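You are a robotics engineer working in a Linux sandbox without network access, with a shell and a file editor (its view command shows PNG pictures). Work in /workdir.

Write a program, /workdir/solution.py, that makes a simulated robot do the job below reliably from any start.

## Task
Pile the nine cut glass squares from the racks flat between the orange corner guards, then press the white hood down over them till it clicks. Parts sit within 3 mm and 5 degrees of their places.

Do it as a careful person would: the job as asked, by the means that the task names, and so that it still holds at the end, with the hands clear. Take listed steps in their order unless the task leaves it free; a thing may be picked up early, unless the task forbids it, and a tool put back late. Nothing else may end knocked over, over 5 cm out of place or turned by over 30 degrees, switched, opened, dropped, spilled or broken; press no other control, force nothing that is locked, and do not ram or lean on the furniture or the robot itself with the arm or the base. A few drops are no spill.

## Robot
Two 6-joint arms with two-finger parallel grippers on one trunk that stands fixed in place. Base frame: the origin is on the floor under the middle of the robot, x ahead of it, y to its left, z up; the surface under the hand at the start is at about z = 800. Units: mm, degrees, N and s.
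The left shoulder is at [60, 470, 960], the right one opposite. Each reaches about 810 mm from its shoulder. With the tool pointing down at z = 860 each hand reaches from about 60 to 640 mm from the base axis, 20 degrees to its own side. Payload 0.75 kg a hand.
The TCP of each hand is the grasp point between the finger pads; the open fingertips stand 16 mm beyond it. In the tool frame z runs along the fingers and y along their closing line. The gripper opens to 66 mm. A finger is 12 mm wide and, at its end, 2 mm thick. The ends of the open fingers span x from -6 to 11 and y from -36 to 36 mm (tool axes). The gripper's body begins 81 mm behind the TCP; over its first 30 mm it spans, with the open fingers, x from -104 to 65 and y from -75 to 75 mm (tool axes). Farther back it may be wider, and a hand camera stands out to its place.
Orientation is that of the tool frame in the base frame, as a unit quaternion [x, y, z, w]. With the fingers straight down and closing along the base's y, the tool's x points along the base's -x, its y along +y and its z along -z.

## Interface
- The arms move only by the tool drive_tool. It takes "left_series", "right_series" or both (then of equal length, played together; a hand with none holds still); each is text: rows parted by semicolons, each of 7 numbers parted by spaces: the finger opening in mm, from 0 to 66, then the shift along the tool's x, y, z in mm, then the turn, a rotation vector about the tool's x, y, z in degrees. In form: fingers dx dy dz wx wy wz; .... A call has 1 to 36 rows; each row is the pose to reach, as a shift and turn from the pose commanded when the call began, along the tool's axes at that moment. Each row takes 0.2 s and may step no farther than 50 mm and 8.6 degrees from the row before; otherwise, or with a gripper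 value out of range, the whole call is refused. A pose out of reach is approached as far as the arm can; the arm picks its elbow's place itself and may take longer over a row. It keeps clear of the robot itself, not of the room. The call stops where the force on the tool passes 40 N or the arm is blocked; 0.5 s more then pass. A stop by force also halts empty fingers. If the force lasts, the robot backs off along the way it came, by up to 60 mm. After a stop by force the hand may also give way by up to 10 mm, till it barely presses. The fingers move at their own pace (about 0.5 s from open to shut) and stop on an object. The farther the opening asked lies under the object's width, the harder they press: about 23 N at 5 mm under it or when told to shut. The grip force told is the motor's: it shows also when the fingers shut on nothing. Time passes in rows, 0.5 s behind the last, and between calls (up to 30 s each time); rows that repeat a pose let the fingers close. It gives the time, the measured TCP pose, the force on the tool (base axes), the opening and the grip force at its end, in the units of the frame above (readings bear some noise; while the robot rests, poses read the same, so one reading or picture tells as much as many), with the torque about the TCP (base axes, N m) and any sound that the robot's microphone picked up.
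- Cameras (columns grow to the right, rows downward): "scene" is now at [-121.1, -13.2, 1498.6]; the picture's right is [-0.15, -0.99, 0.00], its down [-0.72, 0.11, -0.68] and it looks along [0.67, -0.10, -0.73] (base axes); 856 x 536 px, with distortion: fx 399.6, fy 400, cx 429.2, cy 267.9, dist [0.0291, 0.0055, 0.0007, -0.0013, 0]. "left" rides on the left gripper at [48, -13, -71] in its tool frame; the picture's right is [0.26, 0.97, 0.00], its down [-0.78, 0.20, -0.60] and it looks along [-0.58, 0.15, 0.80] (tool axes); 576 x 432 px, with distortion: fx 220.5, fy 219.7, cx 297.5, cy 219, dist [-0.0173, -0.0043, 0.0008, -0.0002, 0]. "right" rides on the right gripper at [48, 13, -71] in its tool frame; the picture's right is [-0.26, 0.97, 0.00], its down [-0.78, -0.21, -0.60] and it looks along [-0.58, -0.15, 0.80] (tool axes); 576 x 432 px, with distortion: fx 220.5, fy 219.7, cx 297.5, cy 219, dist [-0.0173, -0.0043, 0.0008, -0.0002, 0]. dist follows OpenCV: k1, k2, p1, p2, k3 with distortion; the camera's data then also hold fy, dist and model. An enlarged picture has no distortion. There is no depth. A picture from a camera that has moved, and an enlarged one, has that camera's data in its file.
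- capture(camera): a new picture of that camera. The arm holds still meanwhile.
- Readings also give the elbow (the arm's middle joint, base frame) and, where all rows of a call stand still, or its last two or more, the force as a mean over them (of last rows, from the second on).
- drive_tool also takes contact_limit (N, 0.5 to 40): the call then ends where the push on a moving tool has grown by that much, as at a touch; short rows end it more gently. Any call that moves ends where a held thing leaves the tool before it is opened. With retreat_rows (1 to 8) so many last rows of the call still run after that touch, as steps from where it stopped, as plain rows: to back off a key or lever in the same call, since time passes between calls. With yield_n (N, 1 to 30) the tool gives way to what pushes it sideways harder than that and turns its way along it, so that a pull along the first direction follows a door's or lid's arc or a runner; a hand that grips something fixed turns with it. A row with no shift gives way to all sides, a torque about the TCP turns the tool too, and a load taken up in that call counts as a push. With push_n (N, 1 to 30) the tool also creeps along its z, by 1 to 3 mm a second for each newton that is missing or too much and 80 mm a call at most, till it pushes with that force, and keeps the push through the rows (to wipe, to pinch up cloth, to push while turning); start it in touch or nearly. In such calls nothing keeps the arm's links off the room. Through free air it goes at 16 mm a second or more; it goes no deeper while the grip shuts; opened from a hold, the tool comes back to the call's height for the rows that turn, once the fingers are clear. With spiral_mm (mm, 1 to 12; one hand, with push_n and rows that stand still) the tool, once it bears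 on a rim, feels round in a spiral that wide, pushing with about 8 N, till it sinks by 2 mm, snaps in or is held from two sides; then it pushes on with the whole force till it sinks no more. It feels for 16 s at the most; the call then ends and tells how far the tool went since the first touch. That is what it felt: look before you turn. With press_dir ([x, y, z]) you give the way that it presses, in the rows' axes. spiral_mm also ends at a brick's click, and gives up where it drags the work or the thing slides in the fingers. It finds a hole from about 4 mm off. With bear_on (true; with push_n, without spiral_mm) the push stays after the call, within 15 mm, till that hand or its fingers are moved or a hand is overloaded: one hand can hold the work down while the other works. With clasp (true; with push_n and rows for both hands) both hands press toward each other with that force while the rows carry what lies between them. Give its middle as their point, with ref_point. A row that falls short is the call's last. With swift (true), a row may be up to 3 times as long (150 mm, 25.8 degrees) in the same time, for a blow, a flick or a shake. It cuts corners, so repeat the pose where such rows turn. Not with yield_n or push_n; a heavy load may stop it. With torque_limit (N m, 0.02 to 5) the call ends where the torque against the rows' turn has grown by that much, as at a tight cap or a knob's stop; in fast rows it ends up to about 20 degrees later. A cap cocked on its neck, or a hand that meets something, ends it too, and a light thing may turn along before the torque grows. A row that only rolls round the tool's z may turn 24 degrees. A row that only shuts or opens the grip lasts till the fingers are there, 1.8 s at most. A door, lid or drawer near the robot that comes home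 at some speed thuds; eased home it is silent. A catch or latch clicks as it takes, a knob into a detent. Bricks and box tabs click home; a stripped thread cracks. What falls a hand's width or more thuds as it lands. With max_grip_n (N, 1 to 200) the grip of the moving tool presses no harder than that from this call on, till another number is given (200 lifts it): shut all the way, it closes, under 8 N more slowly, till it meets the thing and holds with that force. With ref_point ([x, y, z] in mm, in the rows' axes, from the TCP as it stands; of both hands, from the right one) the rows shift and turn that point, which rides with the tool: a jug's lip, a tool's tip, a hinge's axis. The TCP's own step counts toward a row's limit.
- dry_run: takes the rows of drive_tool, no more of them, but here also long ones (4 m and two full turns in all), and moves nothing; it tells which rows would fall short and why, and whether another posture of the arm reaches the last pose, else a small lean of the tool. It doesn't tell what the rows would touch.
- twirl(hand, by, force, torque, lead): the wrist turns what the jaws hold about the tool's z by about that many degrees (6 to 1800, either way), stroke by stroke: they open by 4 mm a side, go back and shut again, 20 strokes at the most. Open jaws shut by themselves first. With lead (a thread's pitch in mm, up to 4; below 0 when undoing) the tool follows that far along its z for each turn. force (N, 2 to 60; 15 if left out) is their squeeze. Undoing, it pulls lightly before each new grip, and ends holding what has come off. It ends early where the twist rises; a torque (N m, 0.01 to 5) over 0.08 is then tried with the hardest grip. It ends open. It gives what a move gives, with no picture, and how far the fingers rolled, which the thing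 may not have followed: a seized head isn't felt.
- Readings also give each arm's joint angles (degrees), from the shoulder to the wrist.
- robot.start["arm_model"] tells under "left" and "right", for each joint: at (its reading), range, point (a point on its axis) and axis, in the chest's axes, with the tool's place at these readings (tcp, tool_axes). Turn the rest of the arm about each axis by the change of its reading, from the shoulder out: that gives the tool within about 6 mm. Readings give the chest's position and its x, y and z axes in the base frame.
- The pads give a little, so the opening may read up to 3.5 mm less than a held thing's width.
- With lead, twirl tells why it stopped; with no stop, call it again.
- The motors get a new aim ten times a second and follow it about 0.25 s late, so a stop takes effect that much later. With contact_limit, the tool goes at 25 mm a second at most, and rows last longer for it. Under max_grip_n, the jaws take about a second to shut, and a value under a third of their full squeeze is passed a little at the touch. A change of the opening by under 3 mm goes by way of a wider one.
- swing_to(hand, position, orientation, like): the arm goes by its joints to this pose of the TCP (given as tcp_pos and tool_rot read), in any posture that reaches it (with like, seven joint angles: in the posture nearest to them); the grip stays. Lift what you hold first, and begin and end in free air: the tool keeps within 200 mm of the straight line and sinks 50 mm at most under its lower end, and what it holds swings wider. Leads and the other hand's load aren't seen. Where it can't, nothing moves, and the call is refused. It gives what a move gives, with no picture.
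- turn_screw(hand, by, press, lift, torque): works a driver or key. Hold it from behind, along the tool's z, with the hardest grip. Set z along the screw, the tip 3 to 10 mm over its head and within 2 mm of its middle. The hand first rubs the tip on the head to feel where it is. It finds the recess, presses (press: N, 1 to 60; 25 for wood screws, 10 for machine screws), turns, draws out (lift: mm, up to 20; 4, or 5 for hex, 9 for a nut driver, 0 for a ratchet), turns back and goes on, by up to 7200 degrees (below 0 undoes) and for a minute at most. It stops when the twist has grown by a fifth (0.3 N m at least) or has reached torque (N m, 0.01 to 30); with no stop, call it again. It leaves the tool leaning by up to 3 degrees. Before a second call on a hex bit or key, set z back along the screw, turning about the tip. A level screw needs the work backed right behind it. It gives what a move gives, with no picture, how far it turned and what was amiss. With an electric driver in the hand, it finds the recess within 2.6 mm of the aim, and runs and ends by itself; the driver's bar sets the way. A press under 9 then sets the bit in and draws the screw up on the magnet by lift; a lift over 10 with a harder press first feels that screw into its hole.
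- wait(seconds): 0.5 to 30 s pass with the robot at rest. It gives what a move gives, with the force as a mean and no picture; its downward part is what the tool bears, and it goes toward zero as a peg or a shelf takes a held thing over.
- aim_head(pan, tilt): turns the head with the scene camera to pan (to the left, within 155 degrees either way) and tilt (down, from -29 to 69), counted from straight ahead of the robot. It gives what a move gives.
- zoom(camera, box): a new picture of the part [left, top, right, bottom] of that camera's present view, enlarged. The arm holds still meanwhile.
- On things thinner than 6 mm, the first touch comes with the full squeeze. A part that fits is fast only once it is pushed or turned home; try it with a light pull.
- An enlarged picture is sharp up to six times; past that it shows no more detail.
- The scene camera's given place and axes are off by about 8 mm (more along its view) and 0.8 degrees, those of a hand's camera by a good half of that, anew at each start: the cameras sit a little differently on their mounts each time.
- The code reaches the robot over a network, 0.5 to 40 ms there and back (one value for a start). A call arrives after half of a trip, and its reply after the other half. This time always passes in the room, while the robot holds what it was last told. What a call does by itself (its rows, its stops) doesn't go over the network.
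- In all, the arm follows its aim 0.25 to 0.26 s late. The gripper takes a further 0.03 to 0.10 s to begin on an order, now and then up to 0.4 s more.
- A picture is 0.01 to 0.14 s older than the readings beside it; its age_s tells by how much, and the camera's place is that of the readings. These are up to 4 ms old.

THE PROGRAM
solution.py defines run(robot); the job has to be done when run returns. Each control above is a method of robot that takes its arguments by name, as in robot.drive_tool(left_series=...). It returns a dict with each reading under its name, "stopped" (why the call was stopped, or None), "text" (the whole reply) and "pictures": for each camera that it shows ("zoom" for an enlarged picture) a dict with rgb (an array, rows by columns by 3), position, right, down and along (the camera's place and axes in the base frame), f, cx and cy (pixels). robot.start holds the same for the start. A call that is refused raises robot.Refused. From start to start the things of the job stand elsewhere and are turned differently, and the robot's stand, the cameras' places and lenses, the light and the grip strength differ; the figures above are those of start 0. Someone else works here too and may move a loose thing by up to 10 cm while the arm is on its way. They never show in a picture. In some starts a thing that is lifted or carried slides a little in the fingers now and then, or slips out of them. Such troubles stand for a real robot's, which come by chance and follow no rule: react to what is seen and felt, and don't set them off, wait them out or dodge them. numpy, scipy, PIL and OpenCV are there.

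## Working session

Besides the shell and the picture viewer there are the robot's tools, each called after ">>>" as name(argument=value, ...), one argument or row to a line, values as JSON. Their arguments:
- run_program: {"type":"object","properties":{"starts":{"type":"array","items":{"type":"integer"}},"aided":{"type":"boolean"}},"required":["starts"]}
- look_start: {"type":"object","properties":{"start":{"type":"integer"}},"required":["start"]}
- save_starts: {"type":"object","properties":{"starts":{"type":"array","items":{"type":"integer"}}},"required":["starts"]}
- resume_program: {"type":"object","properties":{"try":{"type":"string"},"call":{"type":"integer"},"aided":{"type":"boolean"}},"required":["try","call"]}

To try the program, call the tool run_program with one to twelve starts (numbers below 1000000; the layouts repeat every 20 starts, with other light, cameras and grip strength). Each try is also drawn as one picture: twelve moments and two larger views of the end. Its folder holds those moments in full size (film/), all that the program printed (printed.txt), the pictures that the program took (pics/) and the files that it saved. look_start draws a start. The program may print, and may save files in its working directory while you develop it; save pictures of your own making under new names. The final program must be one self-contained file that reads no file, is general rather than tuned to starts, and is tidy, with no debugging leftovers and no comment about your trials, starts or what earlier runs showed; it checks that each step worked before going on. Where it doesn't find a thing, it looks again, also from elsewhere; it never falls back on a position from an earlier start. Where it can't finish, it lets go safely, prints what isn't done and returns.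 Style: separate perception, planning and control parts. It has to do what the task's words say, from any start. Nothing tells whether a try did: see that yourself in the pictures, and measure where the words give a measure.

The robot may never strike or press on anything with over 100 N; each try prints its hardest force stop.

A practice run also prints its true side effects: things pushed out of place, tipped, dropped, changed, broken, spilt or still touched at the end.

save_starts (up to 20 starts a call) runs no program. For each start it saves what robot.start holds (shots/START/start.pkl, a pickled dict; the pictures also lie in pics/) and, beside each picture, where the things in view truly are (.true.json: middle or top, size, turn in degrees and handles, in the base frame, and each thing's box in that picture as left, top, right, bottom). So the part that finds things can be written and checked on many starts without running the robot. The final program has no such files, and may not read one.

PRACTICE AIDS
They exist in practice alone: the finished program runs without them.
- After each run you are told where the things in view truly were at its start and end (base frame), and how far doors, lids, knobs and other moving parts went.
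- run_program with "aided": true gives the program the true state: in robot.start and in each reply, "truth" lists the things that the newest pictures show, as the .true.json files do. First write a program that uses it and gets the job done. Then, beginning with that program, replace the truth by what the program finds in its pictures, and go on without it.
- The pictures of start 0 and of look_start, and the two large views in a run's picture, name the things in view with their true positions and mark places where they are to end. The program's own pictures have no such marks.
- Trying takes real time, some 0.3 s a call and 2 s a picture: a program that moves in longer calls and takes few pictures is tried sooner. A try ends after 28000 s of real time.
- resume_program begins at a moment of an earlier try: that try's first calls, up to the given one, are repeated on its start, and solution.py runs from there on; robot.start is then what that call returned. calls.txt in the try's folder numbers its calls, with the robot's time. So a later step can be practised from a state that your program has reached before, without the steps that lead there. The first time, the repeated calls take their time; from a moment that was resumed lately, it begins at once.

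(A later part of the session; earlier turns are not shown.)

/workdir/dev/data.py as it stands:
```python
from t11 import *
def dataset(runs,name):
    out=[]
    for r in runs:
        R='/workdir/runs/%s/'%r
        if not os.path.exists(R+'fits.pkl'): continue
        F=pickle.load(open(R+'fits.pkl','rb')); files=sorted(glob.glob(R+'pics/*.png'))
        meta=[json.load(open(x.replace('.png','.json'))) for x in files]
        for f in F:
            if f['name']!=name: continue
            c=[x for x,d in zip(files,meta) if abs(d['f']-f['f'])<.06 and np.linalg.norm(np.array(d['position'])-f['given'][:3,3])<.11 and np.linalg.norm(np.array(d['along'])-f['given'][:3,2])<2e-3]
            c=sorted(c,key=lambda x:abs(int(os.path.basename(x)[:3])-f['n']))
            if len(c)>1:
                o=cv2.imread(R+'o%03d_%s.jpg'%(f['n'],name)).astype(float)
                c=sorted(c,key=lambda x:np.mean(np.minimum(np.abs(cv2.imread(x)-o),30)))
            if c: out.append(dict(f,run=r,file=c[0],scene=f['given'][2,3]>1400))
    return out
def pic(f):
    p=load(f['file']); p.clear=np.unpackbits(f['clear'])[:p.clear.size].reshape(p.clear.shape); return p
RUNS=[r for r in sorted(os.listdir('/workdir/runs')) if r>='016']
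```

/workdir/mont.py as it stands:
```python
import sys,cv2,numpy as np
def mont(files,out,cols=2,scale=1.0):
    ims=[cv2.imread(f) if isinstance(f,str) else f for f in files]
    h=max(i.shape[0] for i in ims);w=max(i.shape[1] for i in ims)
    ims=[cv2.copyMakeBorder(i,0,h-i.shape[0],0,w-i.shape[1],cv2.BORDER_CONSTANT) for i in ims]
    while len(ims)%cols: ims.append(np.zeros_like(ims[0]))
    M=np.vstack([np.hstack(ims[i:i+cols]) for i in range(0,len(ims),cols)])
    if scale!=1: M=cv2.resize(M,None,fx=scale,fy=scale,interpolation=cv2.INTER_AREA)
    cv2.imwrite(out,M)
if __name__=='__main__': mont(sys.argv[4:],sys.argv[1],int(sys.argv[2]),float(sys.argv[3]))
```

```bash
cd /workdir && sed -n 1,330p src/d_control.py
```

```text
# =============================================================================
# Control
# =============================================================================

class Trouble(Exception):
    """A step did not work."""


class Load:
    """What a hand carries: a body, its pose in the tool's frame, and its poses on the way up from its place."""

    def __init__(self, body, held, way):
        self.body, self.held, self.gripped, self.way = body, held, held, way

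    lift = property(lambda self: self.way @ inverse(self.held))


class Arm:
    """Moves one arm along paths of postures, and makes up for its joints' friction.

    Each joint rests behind its aim by a lag that depends on the way it last turned, and the shoulder's also on
    how far the arm leans out. The lags are learnt as it goes.
    """

    FAST, GENTLE, SLOW = 130.0, 50.0, 25.0      # mm a second
    ROW_TIME, MOST_ROWS = 0.2, 30
    LAGS = ((-0.16, -1.46, -0.92, -0.4, -0.37, -0.27), (0.14, 0.1, 0.0, 0.44, 0.29, 0.23))
    LEAN_LAGS, LOAD_LAG = (-1.77, -0.53), -0.23

    def __init__(self, robot, belief, hand):
        self.robot, self.belief, self.hand = robot, belief, hand
        self.camera = HandCamera(robot, belief, hand)
        self.kinematics = self.camera.kinematics
        self.lags = np.array(self.LAGS)
        self.asked_opening = WIDE_OPEN
        self.reply = robot.start
        self.aim, self.aim_known = self.reading, False
        self.load, self.heard = None, ""

    reading = property(lambda self: tool_reading(self.reply, self.hand))
    opening = property(lambda self: self.reply[self.hand + "_opening"])
    offsets = property(lambda self: self.belief[self.hand, "joints"])
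    joints = property(lambda self: self.kinematics.solve(self.reading) + self.offsets)
    pose = property(lambda self: self.kinematics.tool(self.joints))

    def swing(self, tool):
        """Go to a pose in free air by the robot's own means; from then on the aim is known."""
        try:
            reply = self.robot.swing_to(hand=self.hand, position=tool[:3, 3].tolist(),
                                        orientation=Rotation.from_matrix(tool[:3, :3]).as_quat().tolist(),
                                        like=np.insert(self.kinematics.solve(tool), 2, 0).tolist())
        except self.robot.Refused:
            return False
        self.reply = reply
        self.aim, self.aim_known = (self.reading, False) if reply["stopped"] else (tool, True)
        return self.aim_known

    def send(self, aims):
        far, angle = gap(self.aim, aims[0])
        aims = [*line(self.aim, aims[0], int(max(far / 40, angle / 7)) + 1), *aims[1:]]
        rows = (" ".join(f"{value:.2f}" for value in (self.asked_opening, *to_step(inverse(self.aim) @ aim))) for aim in aims)
        self.reply = self.robot.drive_tool(**{self.hand + "_series": "; ".join(rows)})
        self.aim = aims[-1]
        self.heard += str(self.reply.get("heard") or "")
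        if self.reply["stopped"]:
            self.aim, self.aim_known = self.reading, False
            raise Trouble(f"the {self.hand} arm was stopped: {self.reply['stopped']}")

    def follow(self, postures, speed, free=True):
        """Go through these postures. In free air, what is left of the way at the end corrects the lags."""
        path = np.vstack([self.joints, postures])
        if np.isnan(path).any():
            raise Trouble(f"a pose is out of the {self.hand} arm's reach")
        tools = self.kinematics.tool(path)
        way = np.cumsum([0] + [max(far, 4.5 * angle) + 1e-6 for far, angle in map(gap, tools, tools[1:])])
        pieces = int(way[-1] / (speed * self.ROW_TIME * (self.MOST_ROWS - 3))) + 1
        count = int(way[-1] / pieces / (speed * self.ROW_TIME)) + 3
        pace = np.minimum(1, np.minimum(np.arange(count) + 0.5, np.arange(count)[::-1] + 0.5) / 2)
        for piece in range(pieces):
            marks = way[-1] * (piece + np.cumsum(pace) / pace.sum()) / pieces
            rows = np.column_stack([np.interp(marks, way, joint) for joint in path.T])
            self.push_through(rows, free)

    def push_through(self, rows, free):
        sides, side = [], np.zeros(6)
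        for change in np.diff(np.vstack([self.joints, rows]), axis=0):
            side = np.clip(side + change / 0.12, -1, 1)
            sides.append(side)
        lags = np.tile(self.lags[:, None], (1, len(rows), 1))
        lean = np.sin(np.radians(rows[:, 1] - self.offsets[1] + self.kinematics.crook))
        lags[..., 1] += np.outer(self.LEAN_LAGS, lean) + self.LOAD_LAG * bool(self.load)
        middle, band = rows + lags.mean(axis=0), (lags[1] - lags[0]) / 2
        aims = middle + band * np.array(sides)
        self.send(self.kinematics.tool(np.vstack([aims, aims[-1], middle[-1]]) - self.offsets))
        if free:
            left = np.clip(rows[-1] - self.joints, -0.8, 0.8)
            self.lags += 0.35 * left * [side < -0.7, side > 0.7]
            self.lags = self.lags.mean(axis=0) + np.outer((-1, 1), np.maximum((self.lags[1] - self.lags[0]) / 2, 0.08))

    def through(self, tools, speed, free=True):
        """Go straight from pose to pose."""
        poses = np.concatenate([line(a, b, 6) for a, b in zip([self.pose, *tools], tools)])
        self.follow(self.kinematics.solve(poses), speed, free)

    def miss(self, goal, points):
        """How far these points on the tool are from where the goal puts them; height counts half."""
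        return np.linalg.norm((apply(goal, points) - apply(self.pose, points)) * (1, 1, 0.5), axis=1).max()

    def settle(self, goal, points, tolerance, speed=GENTLE):
        for _ in range(6):
            if self.miss(goal, points) <= tolerance:
                break
            self.through([goal], speed)
        return self.miss(goal, points)

    def grip(self, opening):
        self.asked_opening = opening
        self.send([self.aim])

    def points(self):
        """Points on the gripper and its load, in the tool's frame."""
        return carrying(self.load.body, self.load.held, self.opening) if self.load else gripper_points(WIDE_OPEN)

    def bodies(self):
        """What the arm hides from the scene camera: groups of bodies, each with its pose."""
        forearm, tool = self.kinematics.links(self.joints)
        hand = [box(*spans) for spans in GRIPPER_BODY] + [box(both(40), both(40), (-230, -81))]
        hand += [body for side in (-1, 1) for body in finger_bodies(side, self.opening)]
        hand += [self.load.body.moved(self.load.held)] if self.load else []
        return (hand, tool), ([box(both(40), both(40), (-330, 30))], forearm)


class Job:
    """The job's steps. Each checks its outcome, and returns the step that follows or raises Trouble."""

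    MOST_SETBACKS = 6       # in a row, with no pane laid between them
    HEAD_VIEWS = ((0, 47), (-14, 54), (14, 41))

    def __init__(self, robot):
        self.robot, self.belief = robot, Belief()
        self.belief.put("level", [BOARD_Z], spread(1.5))
        self.room = Room(self.belief)
        self.scene = SceneCamera(robot, self.belief)
        self.arms = {hand: Arm(robot, self.belief, hand) for hand in RACKS}
        self.arm = self.arms["left"]
        self.pick = self.lay = self.cover = self.last_held = None
        self.step, self.setbacks = self.get_ready, 0
        self.flat, self.clicked, self.finished = 0, False, False

    # ---- Moving --------------------------------------------------------------

    def travel(self, tool):
        arm = self.arm
        route = plan_route(self.room, arm.kinematics, arm.joints, arm.kinematics.solve(tool), arm.points())
        if route is None:
            raise Trouble(f"there is no free way for the {arm.hand} arm")
        arm.follow(route, arm.FAST)

    @staticmethod
    def parking(arm):
        return shift(300, -520 * arm.kinematics.sense, 1150) @ turn("y", 180)

    def park(self):
        if gap(self.arm.pose, self.parking(self.arm))[0] > 60:
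            self.travel(self.parking(self.arm))
        if not self.arm.aim_known:
            self.arm.swing(self.parking(self.arm))

    def employ(self, hand):
        """Work with this arm from now on, and keep the other out of the way."""
        if hand != self.arm.hand:
            self.park()
            self.arm = self.arms[hand]

    def rise(self):
        """Lift the tool and its load clear of the work, as straight up as the arm can."""
        arm = self.arm
        lack = shortfall(apply(arm.pose, arm.points())[:, 2].min(), BOARD_Z + PANE_TOP + 20)
        inward = unit(arm.kinematics.root[:3, 3] - arm.pose[:3, 3]) * (1, 1, 0)
        for share in (0, 0.15, 0.3, 0.6) if lack else ():
            goal = shift(*(lack * (UP + share * inward))) @ arm.pose
            if arm.kinematics.slack(arm.kinematics.solve(goal)) > 0:
                return arm.through([goal], arm.GENTLE, False)

    def let_go(self, opening):
        """Open the jaws and draw them back off the load."""
        arm = self.arm
        arm.load = None
        arm.grip(opening)
        arm.through([shift(z=20) @ arm.pose @ shift(z=-35)], arm.GENTLE, False)

    # ---- Looking -------------------------------------------------------------

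    def overview(self, points, behind_racks=True):
        """The scene camera's enlarged picture of these points. The arm is masked, and so are the racked panes' edges."""
        picture = self.scene.hide(self.scene.zoom(points), *self.arm.bodies())
        return self.scene.hide(picture, (pane_rims(self.room.slots), self.room.board)) if behind_racks else picture

    def base_overview(self):
        return self.overview(outline(self.room.base, PLINTH_HALF + 10, GUARD_TOP + 10))

    def rack_overview(self, slots):
        corners = [(x, y + side, z) for x, y in slots for side in both(PANE_SIDE / 2) for z in (RACK_TOP, PANE_TOP)]
        return self.overview(apply(self.room.board, corners), behind_racks=False)

    def locate(self, name, model, centre, spans, step, yaws):
        """Find a thing with the scene camera: first within these spans round a pose, then farther off."""
        for look, view in enumerate(self.HEAD_VIEWS):
            if look:
                self.scene.aim(*view)
            xs, ys = (np.arange(-span - 60 * look, span + 60 * look + 1, size) for span, size in zip(spans, step))
            corners = np.vstack([part.solid.corners for part in model.parts])
            region = np.vstack([corners + (x, y, 0) for x in xs[[0, -1]] for y in ys[[0, -1]]])
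            picture = self.overview(apply(centre, 0.85 * region), behind_racks=name != "board")
            if self.scene.scan(picture, name, model, centre, xs, ys, yaws):
                return
        raise Trouble(f"the {name} is not to be seen")

    def survey(self):
        """Find the racks, the base and the hood, or make sure that they are where they were."""
        room, scene, quarter = self.room, self.scene, np.arange(-45, 45, 6)
        scene.aim(*self.HEAD_VIEWS[0])
        known = "board" in self.belief.groups
        if known and room.slots:
            self.belief.loosen("board", spread(3, 3, 0.5))
            known = not scene.sight(self.rack_overview(room.slots), "board", rack_model(room.slots)).contrary
        if not known:
            self.locate("board", rack_model(room.slots), shift(430, 20, BOARD_Z), (130, 200), (4, 12), np.arange(-8, 9))
        if room.hood_is != "on":
            self.locate("base", base_model(room.piled), room.board @ shift(20), (150, 130), (5, 5), quarter)
        if room.hood_is == "aside":
            self.locate("hood", hood_model(), room.board @ shift(70, -190), (110, 130), (5, 5), quarter)

    def take_stock(self):
        """See which slots hold panes. One that is in none may have fallen on the pile, which is checked next."""
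        room, slots = self.room, [slot for rack in RACKS.values() for slot in rack]
        fit = self.scene.find(self.rack_overview(slots), rack_model(slots), room.board, spread(1, 1, 1, 0.1, 0.1, 0.1), 0)
        seen = [slot for slot, found, sought in zip(slots, fit.found, fit.sought) if found > 0.55 * sought]
        if len(seen) == PANE_COUNT - room.piled:
            room.racked = {rack: [slot for slot in RACKS[rack] if slot in seen] for rack in RACKS}
        room.piled = PANE_COUNT - len(room.slots)

    def look(self, name, model, enlarged=None):
        """Sight a thing with the hand's camera; if it does not show, once more from a little aside."""
        arm = self.arm
        for again in (False, True):
            if again:
                arm.through([shift(z=10) @ arm.pose @ shift(0, 0, -15) @ turn("z", 8)], arm.GENTLE)
            picture = arm.camera.capture()
            if arm.load and not again:
                self.check_load(picture)
            if enlarged is not None:
                picture = arm.camera.zoom(enlarged)
            fit = arm.camera.sight(self.unobstructed(picture), name, model)
            if fit.clear:
                return fit
        raise Trouble(f"the {name} is not where it was")

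    def unobstructed(self, picture):
        arm = self.arm
        return arm.camera.hide(picture, arm.opening, [arm.load.body.moved(arm.load.held)] if arm.load else [])

    def look_at_base(self):
        self.look("base", base_model(self.room.piled), outline(self.room.base, GUARD_OUTER + 8, GUARD_TOP))

    def check_load(self, picture):
        """See how the load lies between the fingers now."""
        arm, load = self.arm, self.arm.load
        if self.room.hood_is == "carried":
            fit, slid = arm.camera.follow_load(arm.camera.hide(picture, arm.opening), hood_model(), load.gripped, HOOD_GRIP)
        else:
            fit, slid = arm.camera.follow_load(picture, pane_model(load.held, arm.opening), load.gripped, PANE_GRIP)
        if arm.opening < 1.5 or not fit.clear:
            raise Trouble("the load does not show between the fingers")
        load.held, load.gripped = fit.pose, fit.pose if slid else load.gripped

    def bring(self, goal_for, corners, tolerance):
        """Bring these corners of the load to their goal, a function of how it is held; it may slide meanwhile."""
        arm = self.arm
        for _ in range(4):
            arm.settle(goal_for(arm.load.held), apply(arm.load.held, corners), tolerance)
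            picture = arm.camera.capture()
            self.check_load(picture)
            if arm.camera.sight(self.unobstructed(picture), "base", base_model(self.room.piled)).contrary:
                raise Trouble("the base is not where it was")
            if arm.miss(goal_for(arm.load.held), apply(arm.load.held, corners)) < tolerance + 0.8:
                return
        raise Trouble("the load cannot be brought in line with the guards")

    def enter(self, above, inside, ways_aside):
        """Lower the load into a narrow place; if it is held up, try a little aside. Return the shift that served."""
        arm = self.arm
        for way in (np.zeros(3), *ways_aside):
            if way.any():
                arm.through([shift(*way) @ above], arm.SLOW, False)
                arm.settle(shift(*way) @ above, [(0, 0, 100)], 1.2)
            arm.through([shift(*way) @ inside], arm.SLOW, False)
            if arm.pose[2, 3] - inside[2, 3] < 6:
                return shift(*way)
        raise Trouble("the load is held up on its way down")

    def pile_is_flat(self):
        """Whether the pile's top is level and as high as so many panes make it."""
        room, picture = self.room, self.base_overview()
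        self.belief.loosen("base", spread(1.5, 1.5, 0.7))
        guards = self.scene.sight(picture, "base", base_model(room.piled))
        if guards.contrary:
            raise Trouble("the base is not where it was")
        model = pile_model(room.piled, inverse(guards.pose)[:3, 3])
        top = Search(picture, model, guards.pose, spread(0.8, 0.8, 3, 2.5, 2.5, 0.7)).best(3)
        return (guards.clear and top.support > 0.6 and top.found.min() > 12
                and -2 < top.step[2] < 3.3 and np.hypot(*top.step[3:5]) < 1.6)

    def hood_sits(self):
        """Whether the hood is down over the guards."""
        seat = self.room.base @ shift(z=PLINTH_TOP)
        picture = self.overview(outline(seat, HOOD_HALF + 15, KNOB_TOP))
        fit = self.scene.find(picture, hood_model(), seat, spread(2, 2, 3, 1, 1, 1))
        return fit.clear and max(gap(fit.pose, seat)) < 7

    # ---- The panes -----------------------------------------------------------

    def get_ready(self):
        for arm in self.arms.values():
            arm.camera.calibrate(arm.camera.whole, arm.opening)
            arm.swing(self.parking(arm))
            arm.camera.calibrate(arm.camera.capture(), arm.opening)
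        self.survey()
        return self.take_pane
```

```bash
cd /workdir && sed -n 330,600p src/d_control.py; cat dev/plain.py dev/wrap.py
```

```text
    def choose_pane(self):
        """The arm and the pinch for the next pane: the foremost of a rack if that can be done."""
        room = self.room
        for slots in ([rack[0] for rack in room.racked.values() if rack], room.slots):
            plans = [(plan[0] + 12 * (arm is not self.arm), hand, plan[1]) for hand, arm in self.arms.items()
                     for slot in slots if (plan := plan_pane(room, arm.kinematics, arm.camera.mount[:3, 3], slot))]
            if plans:
                return min(plans)[1:]
        raise Trouble("no arm can bring another pane to the base")

    def take_pane(self):
        hand, pick = self.choose_pane()
        self.employ(hand)
        arm, room, self.pick, self.lay = self.arm, self.room, pick, None
        rack = next(slots for slots in room.racked.values() if pick.slot in slots)
        tips = [(x, 0, FINGER_TIP) for x in both(20)]
        for back in (110, 50) if len(rack) in map(len, RACKS.values()) or self.setbacks else (50,):
            self.travel(pick.tool(room.board, back))
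            fit = self.look("board", rack_model(rack))
        if fit.found[rack.index(pick.slot)] < 0.4 * fit.sought[rack.index(pick.slot)]:
            raise Trouble("a pane is not in its slot")
        arm.grip(pick.OPENING)
        arm.settle(pick.tool(room.board, 32), tips, 2.5)
        if arm.settle(pick.tool(room.board), tips, 1.3) > 4:
            raise Trouble("the fingers do not get round the pane")
        arm.load = Load(pane_body(), self.pinch(pick), pick.way(room.board))
        rack.remove(pick.slot)
        arm.through(arm.load.lift[1:], arm.GENTLE)
        return self.lay_pane

    def pinch(self, pick):
        """Shut the jaws on a pane and return its pose in the tool's frame. Both its ends show only while they are open."""
        arm, standing = self.arm, pick.way(self.room.board)[0]
        model = pane_model(inverse(arm.pose) @ standing, arm.opening, PANE_TOP - RACK_TOP)
        fit = arm.camera.find(arm.camera.capture(), model, standing, spread(3, 2, 3, 1, 0.7, 1))
        arm.grip(0)
        if not PANE_THICK - 3.5 < arm.opening < PANE_THICK + 2:
            raise Trouble("the fingers shut on no pane")
        held = from_step(to_step(inverse(arm.pose) @ (fit.pose if fit.clear else standing)) * (1, 0, 1, 0, 1, 0))
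        fit = arm.camera.find_held(arm.camera.capture(), pane_model(held, arm.opening, PANE_TOP - RACK_TOP), held,
                                   spread(0.5, 0.8, 0.2, 1, 0.2, 0.7))
        return fit.pose if fit.clear else held

    def lay_pane(self):
        arm, room, load = self.arm, self.room, self.arm.load
        camera, floor = arm.camera.mount[:3, 3], pile_top(room.piled)
        lay = self.lay = plan_lay(room, arm.kinematics, camera, load.held, arm.joints)
        if lay is None:
            raise Trouble("the pane cannot be laid as it is held")
        self.last_held = load.held
        self.travel(lay.viewing(room.base, load.held, camera))
        self.look_at_base()
        arm.through([lay.holding(room.base, load.held, height, lay.GAP) for height in (lay.ABOVE, lay.ENTRY + 12)], arm.GENTLE)
        self.bring(lambda held: lay.holding(room.base, held, lay.ENTRY, lay.GAP), LOWER_CORNERS, 1.4)
        above, inside = (lay.holding(room.base, load.held, height, lay.GAP - 1)
                         for height in (lay.ENTRY, max(GUARD_TOP - 12, floor + 2)))
        base = self.enter(above, inside, lay.ways_aside(room.base)) @ room.base
        self.stand_pane(lambda height, gap: lay.holding(base, load.held, height, gap), floor)
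        arm.load, self.last_held = None, load.held
        room.piled += 1
        arm.grip(WIDE_OPEN)
        self.ease_down(lay.lowering(base, load.held, floor), arm.GENTLE)
        self.travel(load.lift[-1])
        return self.check_pile

    def stand_pane(self, holding, floor):
        """Stand the pane on the pile by the far guards. Then move the fingers along it, if need be."""
        arm, load = self.arm, self.arm.load
        if floor < GUARD_TOP - 20:
            arm.through([holding(floor + 5, self.lay.GAP - 1)], arm.SLOW)
        arm.through([holding(floor + 3, 2), holding(floor, 1.5)], arm.SLOW, False)
        for _ in range(3):
            self.check_load(arm.camera.capture())
            if arm.miss(holding(floor, 1.5), apply(load.held, LOWER_CORNERS)) < 4:
                break
            arm.through([holding(floor + 4, 3), holding(floor, 1.5)], arm.SLOW, False)
        else:
            raise Trouble("the pane does not stand on the pile")
        lack = self.lay.release_depth(floor) - grip_depth(load.held)
        if abs(lack) > 3.5:
            arm.grip(PANE_THICK + 5)
            load.held = load.held @ shift(z=-lack)
            arm.through([holding(floor, 1.5)], arm.SLOW, False)

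    def ease_down(self, way, speed):
        """Take the lower finger down this way with the pane's edge on it, and draw it out."""
        arm, floor = self.arm, pile_top(self.room.piled - 1)
        arm.through(way, speed, False)
        high = arm.pose[2, 3] - way[-1][2, 3]
        if high > 1.5:
            arm.through([shift(z=-min(high, 4) / 2) @ way[-1]], arm.SLOW, False)
        *out, up = self.lay.leaving(self.room.base, self.last_held, floor)
        arm.through(out, arm.SLOW / 2, False)
        arm.through([up], arm.FAST)

    def reseat_pane(self):
        """Ease the last pane off the near guards, where the finger may have left it."""
        arm = self.arm
        above, behind, *way = self.lay.reseating(self.room.base, self.last_held, pile_top(self.room.piled - 1))
        self.travel(above)
        self.look_at_base()
        arm.through([behind], arm.GENTLE)
        arm.settle(behind, [(0, 0, FINGER_TIP)], 1.0)
        self.ease_down(way, arm.SLOW / 2)
        self.park()

    def check_pile(self):
        room = self.room
        if room.piled and not self.pile_is_flat():
            self.park()
            if self.lay and not self.pile_is_flat():
                self.reseat_pane()
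            if not self.pile_is_flat():
                raise Trouble("the last pane does not lie flat")
        if room.piled > self.flat:
            self.flat, self.setbacks = room.piled, 0
        if self.scene.sight(self.overview(outline(room.hood, HOOD_HALF + 15, KNOB_TOP)), "hood", hood_model()).contrary:
            raise Trouble("the hood is not where it was")
        return self.take_pane if room.slots else self.take_hood

    # ---- The hood ------------------------------------------------------------

    def clasp_knob(self, hood):
        arm, cover = self.arm, self.cover
        if arm.settle(cover.tool(hood), [(x, 0, 0) for x in both(20)], 1.5) > 4:
            raise Trouble("the fingers do not get round the knob")
        arm.grip(0)
        if not 2 * KNOB_RADIUS - 8 < arm.opening < 2 * KNOB_RADIUS + 3:
            raise Trouble("the fingers shut on no knob")
        arm.load = Load(hood_body(), cover.held, np.array([hood @ shift(z=up) for up in (0, 20, cover.ABOVE)]))

    def take_hood(self):
        room = self.room
        plans = [(plan, hand) for hand, arm in self.arms.items() if (plan := plan_hood(room, arm.kinematics))]
        if not plans:
            raise Trouble("no arm can bring the hood to the base")
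        (_, cover), hand = min(plans)
        self.employ(hand)
        arm, self.cover = self.arm, cover
        self.travel(cover.setting(room.base)[0])
        self.look_at_base()
        self.travel(cover.viewing(room.hood))
        self.look("hood", hood_model())
        arm.settle(cover.tool(room.hood, 15, 25), [(x, 0, 0) for x in both(20)], 3)
        self.look("hood", hood_model())
        self.clasp_knob(room.hood)
        room.hood_is = "carried"
        arm.through(arm.load.lift[1:], arm.GENTLE)
        return self.set_hood

    def lower_hood(self, height):
        """Aim the hood's rim at this height over the base; return the height that it got to."""
        arm = self.arm
        arm.through([self.cover.holding(self.room.base, arm.load.held, height)], arm.SLOW, False)
        return (inverse(self.room.base) @ arm.pose @ arm.load.held)[2, 3]

    def set_hood(self):
        arm, room, cover = self.arm, self.room, self.cover
        self.check_load(arm.camera.capture())
        self.travel(cover.holding(room.base, arm.load.held, cover.ABOVE))
        if self.scene.sight(self.base_overview(), "base", base_model(room.piled)).contrary:
            raise Trouble("the base is not where it was")
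        self.bring(lambda held: cover.holding(room.base, held, cover.ENTRY), hood_body().corners, 1.3)
        arm.heard = ""
        above, inside = (cover.holding(room.base, arm.load.held, height) for height in (cover.ENTRY, GUARD_TOP - 18))
        self.enter(above, inside, cover.ways_aside(room.base))
        if self.lower_hood(PLINTH_TOP + 14) > PLINTH_TOP + 23:
            raise Trouble("the hood does not go over the guards")
        room.hood_is = "on"
        return self.press_hood

    def press_hood(self):
        arm, room = self.arm, self.room
        if not arm.load:
            seat = room.hood @ turn("z", self.cover.side)
            self.travel(self.cover.viewing(seat))
            arm.through([self.cover.tool(seat, 15, 25)], arm.GENTLE)
            self.clasp_knob(seat)
        for depth in (2, 10, 18, 30):
            rim = self.lower_hood(PLINTH_TOP - depth)
            self.clicked = "snap" in arm.heard and rim < PLINTH_TOP + 6
            if self.clicked or rim > PLINTH_TOP + 10 and depth > 2:
                break
        arm.through([arm.pose], arm.SLOW, False)
        self.let_go(WIDE_OPEN)
        return self.check_hood

    def check_hood(self):
        self.park()
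        if not self.clicked:
            raise Trouble("the hood has not clicked")
        if not self.hood_sits():
            raise Trouble("the hood does not show on the base")
        self.finished = True

    # ---- Setbacks ------------------------------------------------------------

    def back_out(self):
        """Bring the arm clear of the work, with its load unless that is lost or is the hood on the base."""
        arm, room = self.arm, self.room
        if arm.load and (arm.opening < 1.5 or room.hood_is == "on"):
            arm.load = None
        if not arm.load and arm.asked_opening == 0:
            self.let_go(WIDE_OPEN if self.cover else Pick.OPENING)
        self.rise()
        if arm.load:
            return self.travel(arm.load.lift[-1])
        arm.grip(WIDE_OPEN)
        self.park()

    def put_back(self):
        """Set the load down where it was taken."""
        arm, room = self.arm, self.room
        if room.hood_is != "carried":
            picture = self.unobstructed(arm.camera.capture())
            if room.slots:
                arm.camera.sight(picture, "board", rack_model(room.slots))
            arm.load.way = self.pick.way(room.board)
        place, near, *way = arm.load.lift
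        arm.through([*way[::-1], near], arm.GENTLE)
        arm.settle(near, apply(arm.load.held, arm.load.body.corners), 1.2)
        self.enter(near, place, np.outer((2.5, -2.5, 5, -5), room.board[:3, 0]))
        self.let_go(WIDE_OPEN if self.cover else Pick.OPENING)
        self.back_out()

    def recover(self):
        """Back out of a step that did not work, look round anew, and return the step to go on with."""
        arm, room = self.arm, self.room
        self.back_out()
        if arm.load and self.setbacks % 2 == 0:
            self.put_back()
        if self.cover and not arm.load:
            self.scene.aim(*self.HEAD_VIEWS[self.setbacks % len(self.HEAD_VIEWS)])
            room.hood_is = "on" if self.clicked or self.hood_sits() else "aside"
        if room.hood_is == "on":
            self.clicked |= "snap" in arm.heard
            return self.check_hood if self.clicked else self.press_hood
        self.belief.loosen((arm.hand, "joints"), spread([0.3] * 6))
        self.survey()
        if arm.load:
            return self.set_hood if room.hood_is == "carried" else self.lay_pane
        self.take_stock()
        return self.check_pile

    def give_up(self):
        try:
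            self.back_out()
            if self.arm.load:
                self.put_back()
        except (Trouble, self.robot.Refused) as trouble:
            print(f"The {self.arm.hand} hand may not be clear: {trouble}.")
        print(f"Not done: {PANE_COUNT - self.flat} of the {PANE_COUNT} panes are not known to lie flat on the pile,"
              f" and the hood is not known to be pressed home.")

    def do(self):
        while self.step and self.setbacks <= self.MOST_SETBACKS:
            try:
                self.step = self.step()
            except (Trouble, self.robot.Refused) as trouble:
                print(f"Setback: {trouble}.")
                self.room.failed.append(self.cover or self.lay or self.pick)
                self.step, self.setbacks = self.recover, self.setbacks + 1
        if self.finished:
            print("Done: the panes lie flat between the guards and the hood has clicked home.")
        else:
            self.give_up()


def run(robot):
    Job(robot).do()
import sys; sys.path.insert(0,'/workdir/dev')
from wrap import *
def run(robot): go(robot)
import sys,time,pickle,traceback,functools,io; sys.path.insert(0,'/workdir'); sys.path.insert(0,'/workdir/dev')
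import sol
from sol import *
from util import over
LOG=open('log.txt','w'); N=[0]; FITS=[]
def log(*a): print(*a,file=LOG,flush=True)
def v(x,d=1): return '['+' '.join('%.*f'%(d,a) for a in x)+']'
def wrapped(owner,name,after,before=None):
    f=getattr(owner,name)
    @functools.wraps(f)
    def g(*a,**k):
        c=before(*a,**k) if before else None
        r=f(*a,**k); after(r,c,*a,**k); return r
    setattr(owner,name,g)
class Spy:
    def __init__(s,r): s._r=r; s.start=r.start; s.Refused=r.Refused; s.n=0; s.truth=r.start.get('truth'); s.time=0
    def __getattr__(s,name):
        f=getattr(s._r,name)
        def g(**k):
            s.n+=1; N[0]=s.n; r=f(**k); s.time=r.get('time',s.time)
            if r.get('truth') and r.get('pictures'): s.truth=r['truth']
            if r.get('stopped'): log(s.n,name,'STOP',r['stopped'])
            for key in r:
                if 'hear' in key: log(s.n,name,key,r[key])
            return r
        return g
def kind(m): return {'finger':m.parts[0].cue==ANY and len(m.parts)==2,'hood':m.parts[0].cue!=GREEN and m.parts[0].solid.corners[:,0].max()>62,'base':m.parts[0].cue==ORANGE,'pane':m.parts[-1].cue==ANY,'pile':len(m.opaque)==8,'rack':True}
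def after_best(fit,t,S,*a):
    if sys._getframe(3).f_code.co_name=='scan': return
    name=[k for k,x in kind(S.model).items() if x][0]
    log(N[0],name,v(fit.step),'sup %.2f/%d'%(fit.support,fit.sought.sum()),'z2 %.0f'%S.surprise(fit.step),'prior',v(np.sqrt(np.diag(S.doubt))),'%.1fs'%(time.time()-t))
    cv2.imwrite('o%03d_%s.jpg'%(N[0],name),over(S.picture,S.model,fit.pose))
    FITS.append(dict(n=N[0],name=name,given=S.picture.pose,f=S.picture.focal[0],pose=fit.pose,expected=S.placed(np.zeros(6)),doubt=S.doubt,clear=np.packbits(S.picture.clear),piled=JOB[0].room.piled,support=fit.support))
wrapped(Search,'best',after_best,lambda *a,**k:time.time())
wrapped(Job,'choose_pane',lambda r,t,*a,**k:log(N[0],'PICK',JOB[0].room.piled,r[0],tuple(r[1]),'%.1fs'%(time.time()-t)),lambda *a,**k:time.time())
wrapped(sol,'plan_lay',lambda r,t,*a,**k:log(N[0],'LAY',r))
wrapped(sol,'plan_hood',lambda r,t,*a,**k:log(N[0],'COVER',r))
def said(*a): log(N[0],'SAID',*a); print(N[0],*a)
sol.print=said
def after_load(r,old,job,*a):
    arm=job.arm; log(N[0],'held change',v(to_step(inverse(old)@arm.load.held)),'in base',v(apply(inverse(job.room.base@turn('z',(job.cover or job.lay).side))@arm.pose@arm.load.held,[(-54.5,0,109),(54.5,0,109)] if not job.cover else [(0,0,0)]).ravel()))
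def true_error(r,old,job,*a):
    arm=job.arm; T=job.robot.truth or []; hood=job.room.hood_is=='carried'
    mid=apply(arm.pose@arm.load.held,(0,0,46) if hood else (0,0,54.5))
    b=[t for t in T if 'base' in t['name']]; c=[t for t in T if ('hood' if hood else 'cut glass') in t['name']]
    if b and c:
        c=min(c,key=lambda t:np.linalg.norm(t['centre']-mid)); side=turn('z',(job.cover or job.lay).side)
        yaw=b[0]['yaw']+90*round((heading(job.room.base)-b[0]['yaw'])/90)
        B=shift(*b[0]['centre'][:2],809)@turn('z',yaw)@side
        log(N[0],'TRUE-believed',v(apply(inverse(B),c['centre'])-apply(inverse(job.room.base@side),mid)),'base at',b[0]['centre'],b[0]['yaw'],'depth %.0f'%(0 if hood else grip_depth(arm.load.held)))
wrapped(Job,'check_load',true_error)
wrapped(Job,'reseat_pane',lambda *a:0,lambda *a:said('reseating'))
wrapped(Job,'take_stock',lambda r,c,job:log(N[0],'stock',job.room.piled,job.room.slots))
wrapped(Job,'check_load',after_load,lambda job,*a:job.arm.load.held)
wrapped(Arm,'settle',lambda r,n,arm,goal,points,tol,*a,**k:log(N[0],'settle',N[0]-n,'moves, miss %.1f'%r),lambda *a,**k:N[0])
wrapped(Arm,'through',lambda r,n,arm,tools,speed,free=True:free or log(N[0],'contact move, off',v(arm.pose[:3,3]-tools[-1][:3,3]),'%.1f deg'%gap(arm.pose,tools[-1])[1]))
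wrapped(Arm,'grip',lambda r,n,arm,o:log(N[0],'grip',o,arm.opening))
MOVES=[]
def after_push(r,c,arm,rows,free):
    MOVES.append(dict(n=N[0],hand=arm.hand,start=c[0],lags=c[1],goal=rows[-1],end=arm.joints,offsets=arm.offsets.copy(),free=free,load=JOB[0].room.hood_is if arm.load else None,rows=rows,force=arm.reply[arm.hand+'_contact_force']))
wrapped(Arm,'push_through',after_push,lambda arm,*a:(arm.joints,arm.lags.copy()))
JOB=[None]; _init=Job.__init__
def init(s,robot): JOB[0]=s; _init(s,robot)
Job.__init__=init
class Saver(pickle.Pickler):
    def persistent_id(s,o):
        if isinstance(o,Spy): return 'robot'
        if isinstance(o,np.ndarray) and o.size>1e5: return 'big'
def snapshot(job,*a):
    with open('state_%03d_%s.pkl'%(N[0],job.step.__name__),'wb') as f: Saver(f).dump(job)
for name in ('take_pane','lay_pane','check_pile','take_hood','set_hood','press_hood','check_hood'): wrapped(Job,name,lambda *a,**k:None,snapshot)
def restore(robot,run,n):
    import glob
    u=pickle.Unpickler(open(glob.glob('/workdir/runs/%s/state_%03d_*'%(run,n))[0],'rb')); u.persistent_load=lambda k:robot if k=='robot' else None
    JOB[0]=u.load(); robot.n=N[0]=n; return JOB[0]
def go(robot,fn=None):
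    try: (fn or sol.run)(Spy(robot))
    except Exception as e: log(traceback.format_exc()[-900:]); print('crashed',repr(e))
    for k in JOB[0].belief.groups: log(k,v(JOB[0].belief[k]))
    pickle.dump(FITS,open('fits.pkl','wb')); pickle.dump(MOVES,open('moves.pkl','wb'))
```

```bash
cd /workdir && cat dev/t25.py; cat dev/util.py | head -60; ls runs/022_start39 runs/022_start39/pics; cat runs/022_start39/log.txt | tail -30; ls shots/19 shots/19/pics; cat shots/19/pics/*scene*.true.json | python3 -m json.tool --compact | head -c 5000
```

```text
from data import *
# offline survey on the first zooms of every run
class R:
    def __init__(s,n): s.start=start(n%20)
for run in [r for r in RUNS if r[:3] in('018','019','021','022')]:
    n=int(run.split('start')[1]); Z=sorted(glob.glob('/workdir/runs/%s/pics/*_zoom.png'%run))[:3]
    if not Z: continue
    B=Belief(); B.put('level',[BOARD_Z],spread(1.5)); S=SceneCamera(R(n),B); room=Room(B); q=np.arange(-45,45,6); row=[]
    for f,(name,model,c,spans,step,yaws) in zip(Z,[('board',rack_model(room.slots),lambda:shift(430,20,BOARD_Z),(130,200),(4,12),np.arange(-8,9)),('base',base_model(0),lambda:room.board@shift(20),(150,130),(5,5),q),('hood',hood_model(),lambda:room.board@shift(70,-190),(110,130),(5,5),q)]):
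        p=load(f); t=time.time()
        if name!='board': S.hide(p,(pane_rims(room.slots),room.board))
        ok=S.scan(p,name,model,c(),*(np.arange(-a,a+1,b) for a,b in zip(spans,step)),yaws)
        if not ok: row.append(name+' FAIL'); continue
        fit=S.sight(p,name,model); row.append('%s %.2f/%d %.0fs'%(name,fit.support,fit.sought.sum(),time.time()-t))
        if name=='hood' and n==39: cv2.imwrite('/workdir/pics/m.png',over(p,model,fit.pose))
    print(run,*row,sep=' | ',flush=True)
import sys,json,pickle,glob,time,os
sys.path.insert(0,'/workdir')
import sol
from sol import *
from mont import mont
np.set_printoptions(precision=2,suppress=True,linewidth=170)
def load(f):
    d=json.load(open(f.replace('.png','.json'))); d['rgb']=cv2.imread(f)[:,:,::-1].copy(); return Picture(d)
def start(s): return pickle.load(open(f'/workdir/shots/{s}/start.pkl','rb'))
def layout(s):
    T={}
    for c in ['scene','left','right']:
        for t in json.load(open(f'/workdir/shots/{s%20}/pics/000_{c}.true.json'))['things']: T[(t['name'],tuple(t['centre']))]=t
    return list(T.values())
def tpose(s,name):
    t=[t for t in layout(s) if name in t['name']][0]
    return shift(*t['centre'][:2],809)@turn('z',t['yaw'])
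def draw(S,fit,scale=1,im=None):
    S.last=None; S.refine(fit.step,(2.5,))
    if im is None:
        im=S.picture.rgb[:,:,::-1].astype(np.uint8).copy(); im[S.picture.clear==0]=(im[S.picture.clear==0]*.6+np.array([60,0,0])).astype(np.uint8)
        im=cv2.resize(im,None,fx=scale,fy=scale,interpolation=cv2.INTER_CUBIC)
    if S.last:
        e,at,n,off,ag,w=S.last
        for p,a in zip(at,ag): cv2.circle(im,tuple(np.rint(((p+.5)*scale-.5)*8).astype(int)),8,(0,255,0) if a else (255,0,255),-1,cv2.LINE_AA,3)
    return im
MOUNT={h:pose(Rotation.from_matrix(np.array([[g*.2588,.9659,0],[-.78,g*.205,-.6],[-.58,g*.15,.8]]).T).as_matrix(),[48,-g*13,-71]) for h,g in(('left',1),('right',-1))}
MOUNT={'left':from_step([48.1,-12.8,-71,-31.2,-23.97,72.42]),'right':from_step([48.1,12.8,-71,-25.7,-33.36,100.79])}
_m={}
def mount(s,h):
    if (s,h) not in _m:
        f=Search(Picture(start(s)['pictures'][h]),finger_model(66),inverse(MOUNT[h]),spread(4,3,5,.4,.4,.4)).best(4); _m[s,h]=inverse(f.pose)
    return _m[s,h]
def tune(items,names,steps,rounds=3):
    # items: list of (Search, fit, model factory)
    def cost():
        c=0
        for it in items:
            S,f,mk=it; S.model=mk(); g=S.refine(f.step,(3,2.5)); e,at,n,off,ag,w=S.last
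            c+=np.mean(np.minimum(off**2,1.5**2))
        return c/len(items)
    def get(n): return eval('sol.'+n)
    def put(n,v):
        if '[' in n:
            b=n.split('[')[0]; L=list(getattr(sol,b)); L[int(n[-2])]=v; setattr(sol,b,tuple(L))
        else: setattr(sol,n,v)
    for r in range(rounds):
        for n,st in zip(names,steps):
            v=get(n); xs=np.array([-2,-1,0,1,2])*st; cs=[]
            for x in xs: put(n,v+x); cs.append(cost())
            a,b,c=np.polyfit(xs,cs,2); put(n,v+(np.clip(-b/2/a,xs[0],xs[-1]) if a>0 else xs[np.argmin(cs)]))
        for it in items: it[0].model=it[2](); it[1]=it[0].refine(it[1].step)
        print({n:round(float(get(n)),2) for n in names},round(cost(),3),np.array([it[1].support for it in items]))
def troom(s):
    b=tpose(s,'board')@turn('z',90); P=np.array([t['centre'][:2] for t in layout(s) if t['name']=='cut glass square'])
    L=apply(inverse(b),np.c_[P,np.zeros(len(P))])[:,:2]; S=np.array(RACKS['left']+RACKS['right'])
    d=np.mean([l-S[np.argmin(np.linalg.norm(S-l,axis=1))] for l in L],axis=0)
    B=Belief(); B.put('level',[809],spread(1))
    for n,p in(('board',b@shift(*d)),('base',tpose(s,'base')),('hood',tpose(s,'hood'))): B.put(n,(p[0,3],p[1,3],heading(p)),spread(1,1,1))
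    return Room(B)
runs/022_start39:
calls.txt
film
film.png
fits.pkl
log.txt
moves.pkl
o000_finger.jpg
o002_finger.jpg
o004_finger.jpg
o007_rack.jpg
o008_base.jpg
o009_hood.jpg
o012_hood.jpg
o019_rack.jpg
o020_base.jpg
o021_hood.jpg
o024_hood.jpg
o031_rack.jpg
o032_base.jpg
o033_hood.jpg
o036_hood.jpg
o043_rack.jpg
o044_base.jpg
o045_hood.jpg
o048_hood.jpg
o055_rack.jpg
o056_base.jpg
o057_hood.jpg
o060_hood.jpg
o063_hood.jpg
o067_rack.jpg
o068_base.jpg
o069_hood.jpg
o072_hood.jpg
o079_rack.jpg
o080_base.jpg
o081_hood.jpg
o084_hood.jpg
pics
printed.txt
solution.py

runs/022_start39/pics:
000_left.json
000_left.png
000_right.json
000_right.png
000_scene.json
000_scene.png
002_left.json
002_left.png
005_right.json
005_right.png
007_scene.json
007_scene.png
008_zoom.json
008_zoom.png
009_zoom.json
009_zoom.png
011_zoom.json
011_zoom.png
015_scene.json
015_scene.png
016_zoom.json
016_zoom.png
019_scene.json
019_scene.png
020_zoom.json
020_zoom.png
024_scene.json
024_scene.png
025_zoom.json
025_zoom.png
026_zoom.json
026_zoom.png
027_zoom.json
027_zoom.png
031_scene.json
031_scene.png
032_zoom.json
032_zoom.png
035_scene.json
035_scene.png
036_zoom.json
036_zoom.png
040_scene.json
040_scene.png
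041_zoom.json
041_zoom.png
042_zoom.json
042_zoom.png
043_zoom.json
043_zoom.png
047_scene.json
047_scene.png
048_zoom.json
048_zoom.png
051_scene.json
051_scene.png
052_zoom.json
052_zoom.png
056_scene.json
056_scene.png
057_zoom.json
057_zoom.png
058_zoom.json
058_zoom.png
059_zoom.json
059_zoom.png
063_scene.json
063_scene.png
064_zoom.json
064_zoom.png
067_scene.json
067_scene.png
068_zoom.json
068_zoom.png
072_scene.json
072_scene.png
073_zoom.json
073_zoom.png
074_zoom.json
074_zoom.png
075_zoom.json
075_zoom.png
078_scene.json
078_scene.png
079_zoom.json
079_zoom.png
082_scene.json
082_scene.png
083_zoom.json
083_zoom.png
087_scene.json
087_scene.png
088_zoom.json
088_zoom.png
089_zoom.json
089_zoom.png
090_zoom.json
090_zoom.png
093_scene.json
093_scene.png
094_zoom.json
094_zoom.png
096_scene.json
096_scene.png
097_zoom.json
097_zoom.png
100_scene.json
100_scene.png
101_zoom.json
101_zoom.png
102_zoom.json
102_zoom.png
103_zoom.json
103_zoom.png
106_scene.json
106_scene.png
107_zoom.json
107_zoom.png
109_scene.json
109_scene.png
110_zoom.json
110_zoom.png
52 grip 66.0 66.0
55 rack [-0.0 -0.0 0.3 -0.0 -0.1 -0.0] sup 0.95/648 z2 0 prior [3.3 3.2 1.1 0.3 0.3 0.6] 1.1s
56 base [0.2 -0.1 -0.3 0.0 0.1 -0.0] sup 0.90/193 z2 0 prior [21.0 21.1 1.0 0.3 0.3 3.1] 6.9s
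57 hood [0.1 -0.4 0.0 -0.0 -0.1 1.4] sup 0.39/438 z2 0 prior [21.0 21.1 1.1 0.3 0.3 3.1] 2.6s
60 hood [2.3 -0.5 0.1 -0.0 0.0 1.2] sup 0.48/279 z2 0 prior [20.9 21.3 1.2 0.3 0.3 3.1] 8.2s
63 hood [8.3 0.1 -0.1 0.0 0.0 1.8] sup 0.50/199 z2 1 prior [21.1 21.0 1.6 0.3 0.3 3.1] 8.5s
63 SAID Setback: the hood is not to be seen.
64 grip 66.0 66.0
67 rack [-0.1 -0.0 0.3 -0.0 -0.1 -0.0] sup 0.95/649 z2 0 prior [3.2 3.2 1.0 0.3 0.3 0.6] 2.7s
68 base [0.1 -0.1 -0.3 0.0 0.1 0.0] sup 0.94/192 z2 0 prior [20.9 21.0 0.9 0.3 0.3 3.1] 3.5s
69 hood [0.1 -0.4 0.0 -0.0 -0.1 1.3] sup 0.40/437 z2 0 prior [20.9 21.0 1.1 0.3 0.3 3.1] 4.7s
72 hood [2.2 -0.4 0.2 0.0 0.0 1.1] sup 0.48/279 z2 0 prior [20.8 21.1 1.1 0.3 0.3 3.1] 10.0s
75 SAID Setback: the hood is not to be seen.
76 grip 66.0 66.0
79 rack [-0.1 -0.3 0.3 -0.0 -0.1 -0.0] sup 0.95/649 z2 0 prior [3.2 3.2 1.0 0.3 0.3 0.6] 2.1s
80 base [-0.1 0.0 -0.2 0.0 0.0 0.0] sup 0.92/191 z2 0 prior [20.8 20.9 0.9 0.3 0.3 3.1] 5.0s
81 hood [0.1 -0.4 0.0 -0.0 -0.1 1.4] sup 0.41/436 z2 0 prior [20.9 20.9 1.0 0.3 0.3 3.1] 3.1s
84 hood [2.3 -0.5 0.1 0.0 0.0 1.3] sup 0.46/279 z2 0 prior [20.8 21.0 1.1 0.3 0.3 3.1] 5.3s
87 SAID Setback: the hood is not to be seen.
88 grip 66.0 66.0
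88 SAID Not done: 9 of the 9 panes are not known to lie flat on the pile, and the hood is not known to be pressed home.
level [808.9]
('scene', 'mount') [-1.1 -1.3 -8.9 0.3 0.3 -0.4]
('left', 'mount') [5.5 -2.9 2.2 0.4 0.1 -0.3]
('left', 'joints') [0.0 0.0 0.0 0.0 0.0 0.0]
('right', 'mount') [0.6 1.8 -2.7 0.0 0.2 0.2]
('right', 'joints') [0.0 0.0 0.0 0.0 0.0 0.0]
board [415.7 -42.6 -0.1]
base [460.5 -41.5 15.4]
hood [505.8 -255.2 -1.9]
shots/19:
pics
start.pkl

shots/19/pics:
000_left.json
000_left.png
000_left.true.json
000_right.json
000_right.png
000_right.true.json
000_scene.json
000_scene.png
000_scene.true.json
{"time_s":0.0,"things":[{"name":"square packing base","centre":[466.0,-36.0,858.0],"size":[142.0,142.0,98.0],"yaw":16.0,"tilt":0,"foot_top_z":[809.0,907.0],"box":[443,266,516,341]},{"name":"cut glass square","centre":[330.0,161.0,871.0],"size":[109.0,109.0,5.0],"yaw":-90.0,"tilt":90,"foot_top_z":[817.0,926.0],"box":[354,316,409,354]},{"name":"cut glass square","centre":[366.0,162.0,871.0],"size":[109.0,109.0,5.0],"yaw":-90.0,"tilt":90,"foot_top_z":[817.0,926.0],"box":[358,303,413,340]},{"name":"cut glass square","centre":[402.0,162.0,871.0],"size":[109.0,109.0,5.0],"yaw":-90.0,"tilt":90,"foot_top_z":[817.0,926.0],"box":[363,290,415,328]},{"name":"cut glass square","centre":[438.0,162.0,871.0],"size":[109.0,109.0,5.0],"yaw":-90.0,"tilt":90,"foot_top_z":[817.0,926.0],"box":[367,278,417,316]},{"name":"cut glass square","centre":[474.0,162.0,871.0],"size":[109.0,109.0,5.0],"yaw":-90.0,"tilt":90,"foot_top_z":[817.0,926.0],"box":[371,267,419,304]},{"name":"cut glass square","centre":[510.0,163.0,871.0],"size":[109.0,109.0,5.0],"yaw":-90.0,"tilt":90,"foot_top_z":[817.0,926.0],"box":[376,258,420,293]},{"name":"cut glass square","centre":[307.0,-239.0,871.0],"size":[109.0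,109.0,5.0],"yaw":-90.0,"tilt":90,"foot_top_z":[817.0,926.0],"box":[546,348,620,383]},{"name":"cut glass square","centre":[343.0,-238.0,871.0],"size":[109.0,109.0,5.0],"yaw":-90.0,"tilt":90,"foot_top_z":[817.0,926.0],"box":[544,332,615,368]},{"name":"cut glass square","centre":[379.0,-238.0,871.0],"size":[109.0,109.0,5.0],"yaw":-90.0,"tilt":90,"foot_top_z":[817.0,926.0],"box":[543,317,611,351]},{"name":"white packing hood","centre":[515.0,-251.0,854.0],"size":[127.0,127.0,92.0],"yaw":88.0,"tilt":6,"foot_top_z":[800.0,908.0],"box":[535,267,605,333]},{"name":"packing board","centre":[421.0,-38.0,818.0],"size":[540.0,290.0,37.0],"yaw":-90.0,"tilt":0,"foot_top_z":[800.0,837.0],"box":[348,276,611,403]},{"name":"top square of the stack","centre":[675.0,215.0,973.0],"size":[109.0,109.0,5.0],"yaw":-89.0,"tilt":1,"foot_top_z":[970.0,976.0]},{"name":"stacked glass square","centre":[674.0,217.0,963.0],"size":[109.0,109.0,5.0],"yaw":-90.0,"tilt":1,"foot_top_z":[960.0,966.0],"box":[387,205,397,219]},{"name":"stacked glass square","centre":[677.0,215.0,968.0],"size":[109.0,109.0,5.0],"yaw":-90.0,"tilt":1,"foot_top_z":[965.0,971.0]},{"name":"stacked glass square","centre":[674.0,214.0,953.0],"size":[109.0,109.0,5.0],"yaw":-89.0,"tilt":1,"foot_top_z":[950.0,956.0],"box":[378,208,397,222]}]}
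```

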